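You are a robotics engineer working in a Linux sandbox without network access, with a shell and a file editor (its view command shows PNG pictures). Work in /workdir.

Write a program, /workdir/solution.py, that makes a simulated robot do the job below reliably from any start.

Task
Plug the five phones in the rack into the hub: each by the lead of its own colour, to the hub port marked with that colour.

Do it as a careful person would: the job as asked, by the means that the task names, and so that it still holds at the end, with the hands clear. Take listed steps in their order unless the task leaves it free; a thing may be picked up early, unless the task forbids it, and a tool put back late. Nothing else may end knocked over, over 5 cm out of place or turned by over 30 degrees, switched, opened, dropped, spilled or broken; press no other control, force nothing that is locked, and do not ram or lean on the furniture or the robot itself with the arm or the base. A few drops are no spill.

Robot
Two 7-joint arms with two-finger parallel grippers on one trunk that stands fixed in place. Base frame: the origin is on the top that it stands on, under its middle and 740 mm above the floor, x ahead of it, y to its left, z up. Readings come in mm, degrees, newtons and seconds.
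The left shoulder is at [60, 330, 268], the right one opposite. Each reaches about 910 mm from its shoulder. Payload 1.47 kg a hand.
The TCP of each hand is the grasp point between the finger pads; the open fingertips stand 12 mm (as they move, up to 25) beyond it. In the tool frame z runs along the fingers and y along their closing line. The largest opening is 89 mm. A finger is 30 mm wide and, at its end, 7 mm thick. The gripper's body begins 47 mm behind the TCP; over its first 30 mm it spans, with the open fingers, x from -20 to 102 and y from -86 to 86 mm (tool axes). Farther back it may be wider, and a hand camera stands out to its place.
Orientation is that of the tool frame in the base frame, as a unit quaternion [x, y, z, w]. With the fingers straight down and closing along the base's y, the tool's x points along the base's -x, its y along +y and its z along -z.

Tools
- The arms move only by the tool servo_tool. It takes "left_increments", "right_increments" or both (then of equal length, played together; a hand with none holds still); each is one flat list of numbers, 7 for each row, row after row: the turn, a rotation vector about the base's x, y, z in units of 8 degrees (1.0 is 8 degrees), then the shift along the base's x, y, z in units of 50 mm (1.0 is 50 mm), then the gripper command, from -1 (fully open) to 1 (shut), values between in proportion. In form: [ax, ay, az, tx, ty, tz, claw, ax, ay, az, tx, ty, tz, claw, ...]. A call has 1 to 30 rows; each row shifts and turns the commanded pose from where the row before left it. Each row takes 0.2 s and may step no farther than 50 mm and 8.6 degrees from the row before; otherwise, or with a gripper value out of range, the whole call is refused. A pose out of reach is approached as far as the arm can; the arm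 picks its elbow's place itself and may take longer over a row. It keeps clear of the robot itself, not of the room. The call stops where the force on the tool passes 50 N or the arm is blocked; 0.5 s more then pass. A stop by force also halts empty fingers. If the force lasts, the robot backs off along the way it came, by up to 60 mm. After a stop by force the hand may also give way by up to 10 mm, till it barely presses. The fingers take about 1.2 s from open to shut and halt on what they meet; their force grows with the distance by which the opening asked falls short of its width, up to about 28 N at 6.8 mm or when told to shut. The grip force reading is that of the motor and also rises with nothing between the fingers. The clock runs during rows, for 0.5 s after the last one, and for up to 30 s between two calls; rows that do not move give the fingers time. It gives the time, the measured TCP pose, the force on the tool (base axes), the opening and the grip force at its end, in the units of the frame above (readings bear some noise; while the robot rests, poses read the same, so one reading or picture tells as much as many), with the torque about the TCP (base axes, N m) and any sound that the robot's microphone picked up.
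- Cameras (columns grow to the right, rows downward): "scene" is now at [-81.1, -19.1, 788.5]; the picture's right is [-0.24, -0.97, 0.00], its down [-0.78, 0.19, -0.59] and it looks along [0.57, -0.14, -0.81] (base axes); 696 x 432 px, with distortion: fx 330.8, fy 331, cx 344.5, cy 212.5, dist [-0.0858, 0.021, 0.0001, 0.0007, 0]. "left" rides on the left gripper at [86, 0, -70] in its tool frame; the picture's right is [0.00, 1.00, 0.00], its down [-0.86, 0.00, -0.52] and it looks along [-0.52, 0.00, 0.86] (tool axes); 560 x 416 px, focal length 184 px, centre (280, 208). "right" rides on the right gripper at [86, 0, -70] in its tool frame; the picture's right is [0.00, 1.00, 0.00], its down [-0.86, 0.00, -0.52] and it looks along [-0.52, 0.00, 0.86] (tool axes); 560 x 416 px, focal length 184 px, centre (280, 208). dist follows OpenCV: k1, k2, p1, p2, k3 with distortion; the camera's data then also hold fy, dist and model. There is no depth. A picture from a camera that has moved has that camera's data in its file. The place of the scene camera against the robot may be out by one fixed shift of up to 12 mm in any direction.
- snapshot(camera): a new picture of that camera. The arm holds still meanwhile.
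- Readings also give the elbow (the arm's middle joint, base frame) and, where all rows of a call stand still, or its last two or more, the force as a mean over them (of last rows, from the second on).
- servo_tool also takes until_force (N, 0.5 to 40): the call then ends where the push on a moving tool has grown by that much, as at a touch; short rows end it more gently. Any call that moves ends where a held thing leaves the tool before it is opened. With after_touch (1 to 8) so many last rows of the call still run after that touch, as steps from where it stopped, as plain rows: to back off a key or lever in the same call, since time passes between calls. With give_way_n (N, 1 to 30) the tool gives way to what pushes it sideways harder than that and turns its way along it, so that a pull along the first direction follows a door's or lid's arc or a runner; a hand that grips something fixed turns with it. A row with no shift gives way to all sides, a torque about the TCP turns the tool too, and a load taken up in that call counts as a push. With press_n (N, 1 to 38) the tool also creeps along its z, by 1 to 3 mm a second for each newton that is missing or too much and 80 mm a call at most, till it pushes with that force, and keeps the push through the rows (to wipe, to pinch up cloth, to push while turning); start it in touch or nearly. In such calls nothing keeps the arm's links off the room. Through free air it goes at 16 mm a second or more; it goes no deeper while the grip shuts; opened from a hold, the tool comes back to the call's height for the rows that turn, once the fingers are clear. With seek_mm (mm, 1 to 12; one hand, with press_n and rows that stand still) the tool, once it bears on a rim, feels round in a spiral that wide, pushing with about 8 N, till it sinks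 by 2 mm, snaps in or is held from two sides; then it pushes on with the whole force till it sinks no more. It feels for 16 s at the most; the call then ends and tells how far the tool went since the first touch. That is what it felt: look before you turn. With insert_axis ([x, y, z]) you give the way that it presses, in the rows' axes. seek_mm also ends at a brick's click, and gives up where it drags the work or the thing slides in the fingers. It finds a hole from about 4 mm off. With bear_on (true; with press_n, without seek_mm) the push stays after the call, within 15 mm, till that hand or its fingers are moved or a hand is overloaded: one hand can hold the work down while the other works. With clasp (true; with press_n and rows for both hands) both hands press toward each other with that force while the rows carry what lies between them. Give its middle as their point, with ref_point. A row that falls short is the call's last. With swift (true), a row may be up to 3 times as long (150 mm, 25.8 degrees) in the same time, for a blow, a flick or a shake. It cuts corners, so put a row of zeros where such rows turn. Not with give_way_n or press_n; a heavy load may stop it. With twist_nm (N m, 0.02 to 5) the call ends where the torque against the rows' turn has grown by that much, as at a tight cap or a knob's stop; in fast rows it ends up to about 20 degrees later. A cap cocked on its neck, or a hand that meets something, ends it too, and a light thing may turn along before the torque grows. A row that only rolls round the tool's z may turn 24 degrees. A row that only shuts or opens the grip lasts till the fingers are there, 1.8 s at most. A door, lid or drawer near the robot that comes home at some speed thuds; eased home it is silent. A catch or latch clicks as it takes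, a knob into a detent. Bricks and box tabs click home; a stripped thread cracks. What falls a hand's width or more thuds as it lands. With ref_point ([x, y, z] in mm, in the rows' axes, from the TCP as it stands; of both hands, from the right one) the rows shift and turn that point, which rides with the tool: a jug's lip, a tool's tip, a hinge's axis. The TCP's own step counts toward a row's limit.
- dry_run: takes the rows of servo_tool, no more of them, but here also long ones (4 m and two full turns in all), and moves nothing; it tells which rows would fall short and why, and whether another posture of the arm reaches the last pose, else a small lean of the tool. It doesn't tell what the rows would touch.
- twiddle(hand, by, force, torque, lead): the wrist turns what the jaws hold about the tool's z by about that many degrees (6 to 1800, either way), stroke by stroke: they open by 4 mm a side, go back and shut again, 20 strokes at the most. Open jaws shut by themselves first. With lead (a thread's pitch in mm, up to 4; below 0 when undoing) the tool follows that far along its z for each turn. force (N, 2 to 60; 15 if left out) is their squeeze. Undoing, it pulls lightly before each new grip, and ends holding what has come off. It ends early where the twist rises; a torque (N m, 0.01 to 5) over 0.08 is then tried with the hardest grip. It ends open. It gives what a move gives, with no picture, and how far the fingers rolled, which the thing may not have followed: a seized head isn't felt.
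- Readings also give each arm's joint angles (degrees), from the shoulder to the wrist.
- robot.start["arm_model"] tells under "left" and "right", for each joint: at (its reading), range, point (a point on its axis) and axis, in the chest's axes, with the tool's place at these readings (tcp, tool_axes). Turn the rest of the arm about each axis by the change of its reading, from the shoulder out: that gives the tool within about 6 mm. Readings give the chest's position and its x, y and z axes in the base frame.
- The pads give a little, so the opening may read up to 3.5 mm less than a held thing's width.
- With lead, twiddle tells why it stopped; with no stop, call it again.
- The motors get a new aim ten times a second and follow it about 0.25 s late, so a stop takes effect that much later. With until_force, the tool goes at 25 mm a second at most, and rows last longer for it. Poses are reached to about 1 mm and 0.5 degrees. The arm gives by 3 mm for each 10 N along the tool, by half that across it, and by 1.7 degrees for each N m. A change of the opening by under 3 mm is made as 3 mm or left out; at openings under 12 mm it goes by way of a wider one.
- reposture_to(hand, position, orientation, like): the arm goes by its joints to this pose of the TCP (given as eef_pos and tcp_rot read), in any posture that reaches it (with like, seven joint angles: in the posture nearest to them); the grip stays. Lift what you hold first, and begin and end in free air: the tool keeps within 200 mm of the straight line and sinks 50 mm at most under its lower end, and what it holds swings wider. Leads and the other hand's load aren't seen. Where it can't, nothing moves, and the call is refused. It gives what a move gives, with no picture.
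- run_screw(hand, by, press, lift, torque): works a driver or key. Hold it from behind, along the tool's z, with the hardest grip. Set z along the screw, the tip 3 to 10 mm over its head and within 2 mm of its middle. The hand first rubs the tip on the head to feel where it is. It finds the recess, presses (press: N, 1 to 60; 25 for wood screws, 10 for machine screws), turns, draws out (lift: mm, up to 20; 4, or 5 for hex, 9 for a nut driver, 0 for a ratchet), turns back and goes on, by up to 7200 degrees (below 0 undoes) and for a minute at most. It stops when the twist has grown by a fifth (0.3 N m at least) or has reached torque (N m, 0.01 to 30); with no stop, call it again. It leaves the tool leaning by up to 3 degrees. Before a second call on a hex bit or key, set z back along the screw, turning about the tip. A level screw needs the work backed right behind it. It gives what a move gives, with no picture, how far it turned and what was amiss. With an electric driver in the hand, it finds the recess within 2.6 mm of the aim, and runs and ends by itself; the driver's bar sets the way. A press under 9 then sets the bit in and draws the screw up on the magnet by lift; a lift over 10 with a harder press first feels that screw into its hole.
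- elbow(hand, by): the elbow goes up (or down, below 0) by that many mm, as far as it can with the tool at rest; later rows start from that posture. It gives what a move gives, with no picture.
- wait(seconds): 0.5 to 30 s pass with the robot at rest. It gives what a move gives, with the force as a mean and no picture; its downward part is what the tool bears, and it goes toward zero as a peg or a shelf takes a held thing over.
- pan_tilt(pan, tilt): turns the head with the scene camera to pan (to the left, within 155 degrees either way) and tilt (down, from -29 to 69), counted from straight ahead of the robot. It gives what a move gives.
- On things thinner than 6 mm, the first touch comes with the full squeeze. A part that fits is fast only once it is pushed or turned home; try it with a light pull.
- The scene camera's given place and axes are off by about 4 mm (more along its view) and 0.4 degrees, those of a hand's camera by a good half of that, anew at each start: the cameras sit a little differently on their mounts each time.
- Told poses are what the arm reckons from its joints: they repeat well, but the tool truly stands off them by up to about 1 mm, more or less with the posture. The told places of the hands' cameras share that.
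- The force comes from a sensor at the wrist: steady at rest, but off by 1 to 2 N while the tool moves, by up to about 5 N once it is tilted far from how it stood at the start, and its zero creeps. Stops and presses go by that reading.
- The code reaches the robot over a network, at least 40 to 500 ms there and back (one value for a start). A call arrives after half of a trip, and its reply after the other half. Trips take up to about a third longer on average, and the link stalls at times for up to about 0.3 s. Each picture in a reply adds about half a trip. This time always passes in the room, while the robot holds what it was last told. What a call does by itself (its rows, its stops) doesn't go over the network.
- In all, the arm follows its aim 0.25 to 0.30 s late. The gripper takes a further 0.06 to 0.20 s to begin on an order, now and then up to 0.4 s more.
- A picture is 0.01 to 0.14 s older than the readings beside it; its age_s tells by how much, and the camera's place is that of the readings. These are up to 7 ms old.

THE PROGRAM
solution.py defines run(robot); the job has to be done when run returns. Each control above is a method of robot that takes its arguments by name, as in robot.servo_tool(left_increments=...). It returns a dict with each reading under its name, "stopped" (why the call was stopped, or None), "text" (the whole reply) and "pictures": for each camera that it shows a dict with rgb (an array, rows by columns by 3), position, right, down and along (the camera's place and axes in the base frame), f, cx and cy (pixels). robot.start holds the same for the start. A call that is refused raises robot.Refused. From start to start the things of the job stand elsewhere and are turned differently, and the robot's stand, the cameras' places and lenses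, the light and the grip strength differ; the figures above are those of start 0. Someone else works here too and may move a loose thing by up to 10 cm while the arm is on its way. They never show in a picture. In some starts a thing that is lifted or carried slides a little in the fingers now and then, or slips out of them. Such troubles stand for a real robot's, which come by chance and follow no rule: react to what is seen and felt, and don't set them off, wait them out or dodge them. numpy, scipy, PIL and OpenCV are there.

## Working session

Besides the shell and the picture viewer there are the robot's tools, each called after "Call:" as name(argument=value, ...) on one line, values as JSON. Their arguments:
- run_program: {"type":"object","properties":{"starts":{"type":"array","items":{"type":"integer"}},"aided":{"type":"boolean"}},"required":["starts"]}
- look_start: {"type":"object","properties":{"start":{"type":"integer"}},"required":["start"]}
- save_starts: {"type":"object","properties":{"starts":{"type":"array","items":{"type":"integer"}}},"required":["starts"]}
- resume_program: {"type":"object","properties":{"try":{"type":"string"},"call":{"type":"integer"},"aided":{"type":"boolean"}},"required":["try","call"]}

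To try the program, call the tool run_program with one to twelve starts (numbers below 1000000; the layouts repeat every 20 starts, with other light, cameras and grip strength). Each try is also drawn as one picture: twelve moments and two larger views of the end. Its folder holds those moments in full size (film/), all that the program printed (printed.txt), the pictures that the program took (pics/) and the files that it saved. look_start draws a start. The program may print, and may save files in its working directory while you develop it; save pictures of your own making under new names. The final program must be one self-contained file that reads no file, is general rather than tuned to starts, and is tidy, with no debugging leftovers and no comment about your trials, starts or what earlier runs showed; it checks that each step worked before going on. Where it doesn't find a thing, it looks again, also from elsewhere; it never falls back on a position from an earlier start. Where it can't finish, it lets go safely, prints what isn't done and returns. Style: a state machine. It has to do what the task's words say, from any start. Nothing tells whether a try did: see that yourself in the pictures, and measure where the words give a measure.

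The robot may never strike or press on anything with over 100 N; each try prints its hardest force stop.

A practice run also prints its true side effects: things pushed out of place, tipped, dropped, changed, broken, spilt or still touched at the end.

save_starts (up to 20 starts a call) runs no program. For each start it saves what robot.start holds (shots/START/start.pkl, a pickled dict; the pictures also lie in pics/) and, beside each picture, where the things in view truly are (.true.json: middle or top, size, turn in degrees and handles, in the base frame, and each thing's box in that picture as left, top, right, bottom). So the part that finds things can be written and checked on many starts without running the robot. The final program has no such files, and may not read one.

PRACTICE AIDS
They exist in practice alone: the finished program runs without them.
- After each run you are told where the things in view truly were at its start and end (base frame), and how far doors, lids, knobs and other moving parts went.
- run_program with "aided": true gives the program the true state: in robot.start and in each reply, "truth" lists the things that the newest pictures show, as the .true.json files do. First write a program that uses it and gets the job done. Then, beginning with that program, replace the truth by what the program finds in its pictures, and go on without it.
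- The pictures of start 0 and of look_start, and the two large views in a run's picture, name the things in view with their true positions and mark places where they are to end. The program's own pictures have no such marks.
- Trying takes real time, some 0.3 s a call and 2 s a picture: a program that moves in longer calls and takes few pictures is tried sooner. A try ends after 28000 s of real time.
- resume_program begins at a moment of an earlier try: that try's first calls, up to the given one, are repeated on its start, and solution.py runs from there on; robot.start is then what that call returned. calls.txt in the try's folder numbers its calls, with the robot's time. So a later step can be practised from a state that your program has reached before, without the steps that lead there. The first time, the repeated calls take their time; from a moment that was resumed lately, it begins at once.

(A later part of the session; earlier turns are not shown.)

```bash
cd /workdir && wc -l dev/src/*.py && cat dev/src/10_geometry.py dev/src/20_picture.py dev/src/30_rack.py
```

```text
  116 dev/src/10_geometry.py
  136 dev/src/20_picture.py
  138 dev/src/30_rack.py
   93 dev/src/40_plug.py
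  142 dev/src/50_arm.py
   55 dev/src/60_insert.py
  414 dev/src/70_task.py
 1094 total
"""Plugs the five phones in the rack into the hub, each by the lead of its colour.

Each lead is done in two jobs: its flat plug goes into the hub, then its small
plug goes into the phone. A state machine takes every job through finding,
gripping, carrying, aiming, pushing home and checking. Units: mm, degrees, N.

Rack axes: a points out of the sockets, b to the left along the rack, z up; the
origin is on the table under the hub's middle. Plug axes: x runs from the tip to
the cable, z is up; the origin is the middle of the plastic body.
"""
from contextlib import suppress
from dataclasses import dataclass
from enum import Enum, auto

import cv2
import numpy as np
from scipy.optimize import least_squares, linear_sum_assignment
from scipy.spatial.transform import Rotation

UP = np.array([0.0, 0.0, 1.0])
FLAT = np.array([1.0, 1.0, 0.0])
HUES = {"red": 0.0, "yellow": 48.0, "green": 127.0, "blue": 220.0, "purple": 273.0}

PORT_SLOTS = (-104.0, -52.0, 0.0, 52.0, 104.0)
PHONE_SLOTS = (-176.0, -88.0, 0.0, 88.0, 176.0)
HUB_FRONT, HUB_TOP, PORT_HEIGHT = 35.0, 104.0, 88.0
PHONE_FRONT, PHONE_TOP, SOCKET_HEIGHT = 116.0, 56.0, 49.0
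MARK_MIDDLE, MARK_HALF, STRIPE_HEIGHT, STRIPE_HALF = 22.4, (11.0, 17.5), 101.0, 2.0
RACK_BACK, RACK_FRONT, RACK_HALF_WIDTH = -45.0, 135.0, 246.0


@dataclass(frozen=True)
class Kind:
    """One of a lead's two plugs: the size of its body, and the length and thickness of its tip."""
    name: str
    length: float
    width: float
    height: float
    tip: float
    tip_height: float

    @property
    def outline(self):
        """Half the size of the sharp box that looks like the rounded body."""
        return np.array([self.length, self.width - 0.7, self.height - 1.9]) / 2

    @property
    def nose(self):
        return np.array([-self.length / 2 - self.tip, 0.0, 0.0])


FLAT_PLUG = Kind("flat", 23.0, 16.0, 8.4, 10.0, 4.5)
SMALL_PLUG = Kind("small", 21.0, 12.4, 7.6, 7.0, 2.6)


def wrap(angle):
    return (angle + 180.0) % 360.0 - 180.0


def turned(yaw, pitch=0.0, roll=0.0):
    """Rotation matrix; a positive pitch raises the x axis."""
    return Rotation.from_euler("ZYX", [yaw, -pitch, roll], degrees=True).as_matrix()


def angles_of(rotation):
    yaw, pitch, roll = Rotation.from_matrix(rotation).as_euler("ZYX", degrees=True)
    return np.array([yaw, -pitch, roll])


def heading(yaw):
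    return np.array([np.cos(np.radians(yaw)), np.sin(np.radians(yaw)), 0.0])


def bearing(vector):
    return float(np.degrees(np.arctan2(vector[1], vector[0])))


def rectangle(middle, half_u, half_v):
    middle, half_u, half_v = (np.asarray(v, float) for v in (middle, half_u, half_v))
    return np.array([middle - half_u - half_v, middle + half_u - half_v,
                     middle + half_u + half_v, middle - half_u + half_v])


def box(low, high):
    return np.array([[x, y, z] for x in (low[0], high[0]) for y in (low[1], high[1]) for z in (low[2], high[2])], float)


@dataclass
class Pose:
    pos: np.ndarray
    rot: np.ndarray

    def to_world(self, local):
        return np.asarray(local, float) @ self.rot.T + self.pos

    def to_local(self, world):
        return (np.asarray(world, float) - self.pos) @ self.rot

    def carrying(self, inner):
        return Pose(self.to_world(inner.pos), self.rot @ inner.rot)

    def relative(self, other):
        return Pose(self.to_local(other.pos), self.rot.T @ other.rot)

    def inverse(self):
        return Pose(-self.pos @ self.rot, self.rot.T)

    @property
    def yaw(self):
        return bearing(self.rot[:, 0])

    @property
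    def pitch(self):
        return float(np.degrees(np.arcsin(np.clip(self.rot[2, 0], -1, 1))))


# ------------------------------------------------------------------ pictures

def told_camera(data):
    axes = np.column_stack([data["right"], data["down"], data["along"]])
    return Pose(np.array(data["position"], float), Rotation.from_matrix(axes).as_matrix())


class Picture:
    """A white-balanced picture with its camera's pose and, if a hand carries it, that hand's."""

    def __init__(self, data, camera=None, hand=None, opening=0.0):
        self.data, self.hand, self.opening = data, hand, opening
        self.camera = camera or told_camera(data)
        rgb = np.asarray(data["rgb"], np.float32)
        light = rgb.mean(2)
        plain = (np.ptp(rgb, axis=2) < 0.3 * light) & (rgb.max(2) < 250)
        bright = plain & (light >= np.percentile(light[plain], 55))
        self.rgb = rgb * (200.0 / np.median(rgb[bright], axis=0)).astype(np.float32)
        red, green, blue = self.rgb.transpose(2, 0, 1)
        self.chroma = np.dstack([red - (green + blue) / 2, (green - blue) * np.float32(np.sqrt(0.75))])
        self.shape = light.shape
        self._tints, self._shares = {}, {}

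    def project(self, points):
        """Pixel places (column, row) of points in the base frame."""
        local = self.camera.to_local(points)
        depth = np.maximum(local[..., 2], 1e-3)
        x, y = np.clip(local[..., 0] / depth, -9, 9), np.clip(local[..., 1] / depth, -9, 9)
        if "dist" in self.data:
            k1, k2, p1, p2, k3 = self.data["dist"]
            r2 = x * x + y * y
            gain = 1 + r2 * (k1 + r2 * (k2 + r2 * k3))
            x, y = (x * gain + 2 * p1 * x * y + p2 * (r2 + 2 * x * x),
                    y * gain + 2 * p2 * x * y + p1 * (r2 + 2 * y * y))
        focal = self.data["f"]
        return np.stack([self.data["cx"] - 0.5 + focal * x,
                         self.data["cy"] - 0.5 + self.data.get("fy", focal) * y], -1)

    def tint(self, colour):
        """How much of the colour each pixel holds; greys and other colours give nothing."""
        if colour not in self._tints:
            hue = heading(HUES[colour]).astype(np.float32)
            along = self.chroma @ hue[:2]
            across = np.abs(self.chroma @ np.array([-hue[1], hue[0]]))
            self._tints[colour] = np.maximum(along - 3.0 * np.maximum(across - 0.25 * along - 3.0, 0), 0)
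        return self._tints[colour]

    def share(self, colour):
        """The colour's cover of each pixel, from 0 to 1, evened out over light and shade."""
        if colour not in self._shares:
            tint = cv2.GaussianBlur(self.tint(colour), (0, 0), 0.6)
            level = cv2.GaussianBlur(cv2.dilate(tint, np.ones((5, 5))), (0, 0), 1.0)
            floor = 45.0 if colour == "yellow" else 24.0
            self._shares[colour] = np.clip(2.0 * tint / np.maximum(level, floor) - 0.6, 0, 1)
        return self._shares[colour]

    def sample(self, image, points):
        """The image's values where these points (rows by columns by 3) appear."""
        pixels = self.project(points).astype(np.float32)
        return cv2.remap(image, pixels[..., 0], pixels[..., 1], cv2.INTER_LINEAR)

    def outline(self, points, grow=0):
        """A mask of the points' convex outline."""
        mask = np.zeros(self.shape, np.uint8)
        hull = cv2.convexHull(np.round(self.project(points)).astype(np.int32))
        cv2.fillConvexPoly(mask, hull, 1)
        if grow:
            cv2.polylines(mask, [hull], True, 1, 2 * grow + 1)
        return mask.astype(bool)

    def gripper(self, grow=2):
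        """A mask of the hand that carries the camera, for openings up to 40 mm."""
        mask = np.zeros(self.shape, bool)
        if self.hand is not None:
            half = self.opening / 2
            finger = [(half, -25), (half + 7, -25), (half, 15), (half + 15, 12)]
            lever = [(half + 2, 12), (half + 16, 12), (half + 2, 50), (62, 50)]
            parts = [[(x, side * y, z) for x in (-15, 15) for y, z in part] for part in (finger, lever) for side in (-1, 1)]
            for part in parts + [box((-20, -50, 50), (35, 50, 80))]:
                mask |= self.outline(self.hand.to_world(part), grow)
        return mask


def ground_grid(low, high, step, height):
    """Level points between two corners; rows run along x, columns along y."""
    x, y = np.meshgrid(np.arange(low[0], high[0], step), np.arange(low[1], high[1], step), indexing="ij")
    return np.dstack([x, y, np.full_like(x, height, dtype=float)])


class Patch:
    """Some pixels of one picture and their tint, to be explained by the faces of a model."""

    def __init__(self, picture, image, region, faintest):
        rows, columns = np.nonzero(region)
        self.picture, self.pixels = picture, np.column_stack([columns, rows]).astype(float)
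        self.values = image[region].astype(float)
        self.level = np.percentile(self.values, 85) if len(self.values) >= 30 else 0.0
        self.shows = self.level > faintest

    def cover(self, quad, blur=1.15):
        """How much of each pixel a convex four-cornered face covers in a soft picture."""
        sides = quad[[1, 2, 3, 0]] - quad
        sense = np.sign(sides[0, 0] * sides[1, 1] - sides[0, 1] * sides[1, 0])
        inward = sense * sides[:, ::-1] * (-1, 1) / (np.hypot(sides[:, :1], sides[:, 1:]) + 1e-9)
        inside = np.tanh((self.pixels @ inward.T - (quad * inward).sum(1)) / blur) / 2
        return np.maximum(inside[:, 0] + inside[:, 2], 0) * np.maximum(inside[:, 1] + inside[:, 3], 0)

    def errors(self, layers):
        """What is left when the faces' layers are mixed to match the tint, in alike strengths."""
        layers = np.column_stack(layers)
        total = layers.sum(1)
        level = max(total @ self.values / (total @ total + 1e-6), 0.5 * self.level)
        pull = 1.5 * np.eye(layers.shape[1])
        strengths = np.linalg.solve(layers.T @ layers + pull, layers.T @ self.values + pull.diagonal() * level)
        return (layers @ np.maximum(strengths, 0.35 * level) - self.values) / self.level


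def solve(misfits, start, spread):
    """The change that explains the patches best. spread: each part's likely size, 0 to keep it fixed."""
    spread = np.asarray(spread, float)
    free, change = spread > 0, np.array(start, float)

    def errors(trial):
        change[free] = trial
        pixels = np.concatenate(misfits(change))
        softened = pixels * np.sqrt(2 / (1 + np.hypot(1, pixels / 0.15)))
        return np.concatenate([softened, 0.25 * trial / spread[free]])

    change[free] = least_squares(errors, change[free], x_scale=np.sqrt(spread[free]), max_nfev=20, ftol=1e-4, xtol=1e-4).x
    return change


def root_mean_square(values):
    return float(np.sqrt(np.mean(np.square(values))))


# ---------------------------------------------------------------------- rack

@dataclass
class Rack:
    """Where the rack stands, and the b of each colour's hub port and phone."""
    pose: Pose
    ports: dict
    phones: dict

    def point(self, a, b, z=0.0):
        return self.pose.to_world((a, b, z))

    def socket(self, colour, kind):
        """The mouth of the socket that takes this plug, in rack axes."""
        if kind is FLAT_PLUG:
            return np.array([HUB_FRONT, self.ports[colour], PORT_HEIGHT])
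        return np.array([PHONE_FRONT, self.phones[colour], SOCKET_HEIGHT])

    def distance(self, point):
        """How far a point lies outside the rack's footprint."""
        a, b, _ = self.pose.to_local(point)
        return float(np.hypot(max(RACK_BACK - a, a - RACK_FRONT, 0), max(abs(b) - RACK_HALF_WIDTH, 0)))

    def coloured_parts(self, picture, colour, grow=3):
        """A mask of the rim of the phone's case and of the hub's mark that share a lead's colour."""
        phone, port = self.phones[colour], self.ports[colour]
        parts = [box((20, phone - 39, 41), (PHONE_FRONT, phone - 32, PHONE_TOP)),
                 box((20, phone + 32, 41), (PHONE_FRONT, phone + 39, PHONE_TOP)),
                 box((PHONE_FRONT - 12, phone - 39, 41), (PHONE_FRONT + 1, phone + 39, PHONE_TOP)),
                 box((8, port - 19, 95), (HUB_FRONT, port + 19, HUB_TOP))]
        return np.any([picture.outline(self.pose.to_world(part), grow) for part in parts], axis=0)


def spot_rack(pictures):
    """The rack's rough pose from the row of five coloured marks, or None."""
    step, best, found = 4.0, 2.6, None
    grid = ground_grid((-320, -560), (320, 560), step, HUB_TOP)
    for picture in pictures:
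        for yaw in range(-42, 43, 3):
            points = Pose(np.array([400.0, 0.0, 0.0]), turned(yaw)).to_world(grid)
            marks = []
            for colour in HUES:
                view = picture.sample(picture.share(colour), points)
                around = (cv2.boxFilter(view, -1, (15, 11), normalize=False)
                          - cv2.boxFilter(view, -1, (11, 9), normalize=False)) / 66
                marks.append(cv2.blur(view, (9, 5)) - 1.5 * around)
            slots = np.array([np.roll(marks, -round(b / step), axis=2) for b in PORT_SLOTS])
            score = np.minimum(slots.max(0).sum(0), slots.max(1).sum(0))
            peak = np.unravel_index(score.argmax(), score.shape)
            if score[peak] > best:
                best, found = score[peak], Pose((points[peak] - MARK_MIDDLE * heading(yaw)) * FLAT, turned(yaw))
    return found


def read_colours(pictures, pose, slots, low, high, height):
    """Gives each colour the slot whose patch, between two corners, shows it best."""
    seen = np.zeros((len(HUES), len(slots)))
    for picture in pictures:
        for row, colour in enumerate(HUES):
            share = picture.share(colour)
            for column, b in enumerate(slots):
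                patch = pose.to_world(ground_grid(low, high, 1.5, height) + (0, b, 0))
                seen[row, column] = max(seen[row, column], picture.sample(share, patch).mean())
    rows, columns = linear_sum_assignment(-seen)
    if seen[rows, columns].min() < 0.2:
        return None
    return {colour: slots[column] for colour, column in zip(HUES, columns)}


def read_rack(pictures, pose):
    ports = read_colours(pictures, pose, PORT_SLOTS, (14, -12), (29, 13), HUB_TOP)
    phones = read_colours(pictures, pose, PHONE_SLOTS, (PHONE_FRONT - 9, -25), (PHONE_FRONT + 1, 26), PHONE_TOP)
    return Rack(pose, ports, phones) if ports and phones else None


class MarkPatch(Patch):
    """One of the hub's marks, with the stripe below it on the hub's front."""

    def __init__(self, picture, colour, pose, b, margin, hidden):
        self.top = rectangle((MARK_MIDDLE, b, HUB_TOP), (MARK_HALF[0], 0, 0), (0, MARK_HALF[1], 0))
        self.stripe = rectangle((HUB_FRONT, b, STRIPE_HEIGHT), (0, 0, STRIPE_HALF), (0, MARK_HALF[1], 0))
        super().__init__(picture, picture.share(colour), picture.outline(pose.to_world(self.top), margin) & ~hidden, 0.5)

    def misfit(self, pose):
        layers = [self.cover(self.picture.project(pose.to_world(self.top)))]
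        if pose.to_local(self.picture.camera.pos)[0] > HUB_FRONT + 5:
            layers.append(self.cover(self.picture.project(pose.to_world(self.stripe))))
        return self.errors(layers)


def fit_rack(pictures, rack, calibrate=False, hidden=None):
    """Fits the marks to one camera's pictures and gives the rack's pose, or None.

    To calibrate, the camera's place on its hand is fitted too and put right in the pictures.
    """
    free = 9 if calibrate else 3
    spread = np.array([30, 30, 10, 2, 2, 2, 0.3, 0.3, 0.3])[:free]
    cameras, change = [picture.camera for picture in pictures], np.zeros(free)

    def pose_at(change):
        return Pose(rack.pose.pos + (change[0], change[1], 0), turned(rack.pose.yaw + change[2]))

    def misfits(change):
        if calibrate:
            correction = Pose(change[3:6], Rotation.from_rotvec(change[6:], degrees=True).as_matrix())
            for picture, camera in zip(pictures, cameras):
                picture.camera = camera.carrying(correction)
        pose = pose_at(change)
        return [patch.misfit(pose) for patch in patches]

    for margin in (8, 3):
        patches = []
        for picture in pictures:
            mask = picture.gripper(6 if calibrate else 2) | (False if hidden is None else hidden)
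            patches += [MarkPatch(picture, colour, pose_at(change), b, margin, mask) for colour, b in rack.ports.items()]
        patches = [patch for patch in patches if patch.shows]
        if len(patches) < 2:
            return None
        change = solve(misfits, change, spread)
        matched = sum(root_mean_square(misfit) < 0.2 for misfit in misfits(change))
    return pose_at(change) if matched >= max(2, 0.5 * len(patches)) else None


def measure_socket(picture, rack, colour):
    """Where the phone's socket shows against its place in the rack (along b and z), or None."""
    step, mouth = 0.25, rack.socket(colour, SMALL_PLUG)
    z, b = np.mgrid[-7:7 + step:step, -14:14 + step:step]
    points = rack.pose.to_world(mouth + np.dstack([np.zeros_like(b), b, z]))
    face = picture.sample(picture.tint(colour), points)
    z, b = np.mgrid[-4.5:4.5 + step:step, -8:8 + step:step]
    hole = (1 - np.tanh((np.abs(b) - 5.5) / 0.8)) * (1 - np.tanh((np.abs(z) - 2.9) / 1.1))
    match = cv2.matchTemplate(face, -hole.astype(np.float32), cv2.TM_CCOEFF_NORMED)
    row, column = np.unravel_index(match.argmax(), match.shape)
    if match[row, column] < 0.75:
        return None
    return (np.array([column, row]) - (np.array(match.shape[::-1]) - 1) / 2) * step
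```

```bash
cd /workdir && cat dev/src/40_plug.py dev/src/50_arm.py
```

```text
# --------------------------------------------------------------------- plugs

RELIEF_LENGTH, RELIEF_RADIUS = 8.0, 2.8


@dataclass
class Sighting:
    """A plug's pose as fitted to pictures; misfit is the mean error as a share of its colour."""
    kind: Kind
    pose: Pose
    misfit: float


class PlugPatch(Patch):
    """A plug's body and the root of its cable in one picture."""

    def __init__(self, picture, colour, kind, pose, margin, hidden):
        self.half = kind.outline
        region = picture.outline(pose.to_world(box(-self.half, self.half)), margin) & ~hidden
        super().__init__(picture, picture.tint(colour), region, 6.0)

    def misfit(self, pose):
        """One layer stands for each half of each face of the body, and one for the cable's root."""
        eye, spans = pose.to_local(self.picture.camera.pos), np.diag(self.half)
        across = np.cross(eye, (1.0, 0.0, 0.0))
        across *= RELIEF_RADIUS / (np.linalg.norm(across) + 1e-9)
        quads = [rectangle(np.sign(eye[axis]) * spans[axis], spans[axis - 1], spans[axis - 2]) for axis in range(3)]
        quads.append(rectangle(spans[0] + (RELIEF_LENGTH - 1, 0, 0), (RELIEF_LENGTH, 0, 0), across))
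        quads = self.picture.project(pose.to_world(np.array(quads)))
        front, back = self.picture.project(pose.to_world([-spans[0], spans[0]]))
        rearward = np.clip((self.pixels - front) @ (back - front) / ((back - front) @ (back - front) + 1.0), 0, 1)
        end, side, top = (self.cover(quads[axis]) * (abs(eye[axis]) > self.half[axis]) for axis in range(3))
        root = self.cover(quads[3])
        if eye[0] > 0:
            end, side, top = end * (1 - root), side * (1 - root), top * (1 - root)
        else:
            root = root * np.clip(1 - end - side - top, 0, 1)
        return self.errors([end, root, side * rearward, side * (1 - rearward), top * rearward, top * (1 - rearward)])


def fit_plug(pictures, colour, kind, guess, spread, hidden=None, margins=(6, 3)):
    """Fits the plug's box to the pictures. spread: trust in the guess's x, y, z, yaw, pitch, roll."""
    start = angles_of(guess.rot)
    level_axes, change = turned(start[0]), np.zeros(6)
    hidden = hidden or [picture.gripper() for picture in pictures]

    def pose_at(change):
        return Pose(guess.pos + level_axes @ change[:3], turned(*(start + change[3:])))

    def misfits(change):
        pose = pose_at(change)
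        return [patch.misfit(pose) for patch in patches]

    for margin in margins:
        patches = [PlugPatch(picture, colour, kind, pose_at(change), margin, mask) for picture, mask in zip(pictures, hidden)]
        patches = [patch for patch in patches if patch.shows]
        if 2 * len(patches) <= len(pictures):
            return Sighting(kind, guess, 1.0)
        change = solve(misfits, change, spread)
    return Sighting(kind, pose_at(change), float(np.mean([root_mean_square(misfit) for misfit in misfits(change)])))


def thick_places(pictures, colour, hidden, middle, heights):
    """Places where all pictures show a lump of the colour with a cable leaving it: rough plug poses."""
    step = 2.0
    shares = [picture.share(colour) * ~mask for picture, mask in zip(pictures, hidden)]

    def common(points):
        return np.min([picture.sample(share, points) for picture, share in zip(pictures, shares)], axis=0)

    grid = ground_grid(middle - 280, middle + 280, step, 0.0)
    lumps = np.array([cv2.GaussianBlur(common(grid + z * UP), (0, 0), 4.0 / step) - 0.001 * z for z in heights])
    best, level = lumps.max(0), lumps.argmax(0)
    peaks = np.argwhere((best == cv2.dilate(best, np.ones((21, 21)))) & (best > 0.55))
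    yaws, found = np.arange(0, 360, 10), []
    rings = np.array([[radius * heading(yaw) for yaw in yaws] for radius in (15, 18, 21, 24, 27)])
    for row, column in sorted(peaks, key=lambda peak: -best[tuple(peak)]):
        centre = grid[row, column] + heights[level[row, column]] * UP
        around = np.mean([picture.sample(share, centre + rings) for picture, share in zip(pictures, shares)], axis=0)
        if around[2:].mean() < 0.25:
            found.append(Pose(centre, turned(yaws[around.mean(0).argmax()])))
    return found[:4]


def spot_plugs(pictures, colour, kinds, hidden, middle, heights=(7.0,)):
    """The lead's plugs that the pictures show, each as a list of its fits, best kind first."""
    plugs = []
    for guess in thick_places(pictures, colour, hidden, middle, heights):
        fits = [fit_plug(pictures, colour, kind, guess, (8, 8, 3, 30, 10, 5), hidden, (4, 2)) for kind in kinds]
        plugs.append(sorted(fits, key=lambda fit: fit.misfit))
    return sorted((fits for fits in plugs if fits[0].misfit < 0.25), key=lambda fits: fits[0].misfit)


# ---------------------------------------------------------------------- arms

FLIP = np.diag([1.0, -1.0, -1.0])
FULL_OPENING, FINGERTIP, FINGER_HALF_WIDTH = 88.8, 25.0, 15.0
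SHOULDER_HEIGHT, ARM_LENGTH, WRIST_HEIGHT, WRIST_OFFSET = 268.0, 638.0, 247.0, 76.0
PICK_OPENING, CLEAR_HEIGHT = 28.0, 170.0


class Setback(Exception):
    """A step did not work; the state machine recovers from it."""


def claw_for(opening):
    return 1 - 2 * opening / FULL_OPENING


class Arm:
    """One arm, steered by its hand frame: at the TCP, x toward the camera, z up the fingers."""

    def __init__(self, robot, name):
        self.robot, self.name = robot, name
        self.side = 1.0 if name == "left" else -1.0
        self.shoulder = np.array([60.0, 330.0 * self.side, SHOULDER_HEIGHT])
        self.claw = claw_for(PICK_OPENING)
        self.read(robot.start)
        self.lens = self.hand.relative(told_camera(robot.start["pictures"][name]))

    def read(self, reply):
        self.hand = Pose(np.array(reply[f"{self.name}_eef_pos"], float),
                         Rotation.from_quat(reply[f"{self.name}_tcp_rot"]).as_matrix() @ FLIP)
        self.force = np.array(reply[f"{self.name}_force"], float)
        self.opening = reply[f"{self.name}_opening"]
        self.joints = np.array(reply[f"{self.name}_joint angles"], float)
        self.stopped, self.heard = reply.get("stopped"), str(reply.get("heard") or "")

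    @property
    def pos(self):
        return self.hand.pos

    @property
    def yaw(self):
        """The hand's yaw, counted on past half a turn as the wrist is wound."""
        wound = bearing(self.pos - self.shoulder) + self.side * self.joints[6]
        return wound + wrap(self.hand.yaw - wound)

    def easiest_yaw(self, point, yaw):
        """The same heading, counted so that the wrist is least wound at that point."""
        straight = bearing(point - self.shoulder)
        return straight + wrap(yaw - straight)

    def within_reach(self, point, yaw=0.0, pitch=0.0):
        """The nearest place at the same height that the hand gets to in this attitude."""
        outward, fingers = heading(bearing(point - self.shoulder)), turned(yaw, pitch)[:, 2]
        point = point + outward * max((240.0 if point[2] > 60 else 218.0) - (point - self.shoulder) @ outward, 0.0)
        for _ in range(400):
            span = point + WRIST_HEIGHT * fingers - self.shoulder
            if np.hypot(np.linalg.norm(np.cross(span, fingers)) - WRIST_OFFSET, span @ fingers) < ARM_LENGTH:
                break
            point = point - 2.0 * outward
        return point

    def reaches(self, point):
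        return np.linalg.norm(self.within_reach(point) - point) < 1.0

    def play(self, rows, **limits):
        for first in range(0, len(rows), 30):
            numbers = [float(value) for row in rows[first:first + 30] for value in (*row, self.claw)]
            self.read(self.robot.servo_tool(**{f"{self.name}_increments": numbers}, **limits))
            if self.stopped:
                break

    def travel(self, *waypoints, step=40.0, turn=8.0, **limits):
        """Goes through (position, yaw[, pitch]) waypoints; tells whether it got to the last."""
        pos, rot, rows = self.pos, self.hand.rot, []
        angles = np.array([self.yaw, *angles_of(rot)[1:]])
        for goal, yaw, *pitch in waypoints:
            change = np.array([yaw, sum(pitch), 0.0]) - angles
            count = int(max(np.linalg.norm(goal - pos) / step, np.abs(change).sum() / turn)) + 1
            for k in range(1, count + 1):
                following = turned(*(angles + change * k / count))
                rows.append([*Rotation.from_matrix(following @ rot.T).as_rotvec(degrees=True) / 8, *(goal - pos) / count / 50])
                rot = following
            pos, angles = np.array(goal, float), angles + change
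        self.play(rows, **limits)
        return not self.stopped and np.linalg.norm(self.pos - pos) < 8.0

    def go(self, *waypoints, **options):
        if not self.travel(*waypoints, **options):
            raise Setback(f"the {self.name} arm was held up")

    def swing(self, *waypoints, **options):
        """Like go, but waypoints out of reach are drawn in toward the shoulder."""
        self.go(*[(self.within_reach(*waypoint), *waypoint[1:]) for waypoint in waypoints], **options)

    def shift(self, offset, step=30.0, **limits):
        count = int(np.linalg.norm(offset) / step) + 1
        self.play([[0, 0, 0, *np.asarray(offset) / count / 50]] * count, **limits)

    def settle(self, goal, tolerance=0.4):
        for _ in range(3):
            if np.abs(goal - self.pos).max() < tolerance:
                break
            self.shift(0.9 * (goal - self.pos))

    def rise(self, height):
        if self.pos[2] < height - 2:
            self.travel((self.within_reach(self.pos * FLAT + height * UP), self.yaw), step=25)

    def fly(self, goal, yaw):
        """Takes the empty hand to a pose, passing over everything on the table."""
        goal = self.within_reach(goal)
        if np.linalg.norm((goal - self.pos)[:2]) > 20 or abs(yaw - self.yaw) > 10:
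            self.rise(CLEAR_HEIGHT)
            self.go((self.within_reach(goal * FLAT + max(goal[2], CLEAR_HEIGHT) * UP), yaw), step=45)
        if np.linalg.norm(goal - self.pos) > 3:
            self.go((goal, yaw), step=25)

    def unwind(self):
        """Brings an elbow that has swung aside back up over the hand."""
        if abs(self.joints[2]) > 55 and self.pos[2] > 200:
            facing = bearing(self.pos - self.shoulder)
            like = [facing, 0.0, 0.0, 110.0, 0.0, 70.0, float(np.clip(self.side * (self.yaw - facing), -170, 170))]
            orientation = Rotation.from_matrix(self.hand.rot @ FLIP).as_quat().tolist()
            with suppress(self.robot.Refused):
                self.read(self.robot.reposture_to(hand=self.name, position=self.pos.tolist(),
                                                  orientation=orientation, like=like))

    def park(self):
        home = np.array([290.0, 450.0 * self.side, 300.0])
        if np.linalg.norm(self.pos - home) > 10:
            self.fly(home, 0.0)
            self.unwind()

    def grip(self, opening):
        self.claw = claw_for(opening)
        self.play([[0.0] * 6])

    def look(self):
        data = self.robot.snapshot(camera=self.name)["pictures"][self.name]
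        return Picture(data, self.hand.carrying(self.lens), self.hand, self.opening)
```

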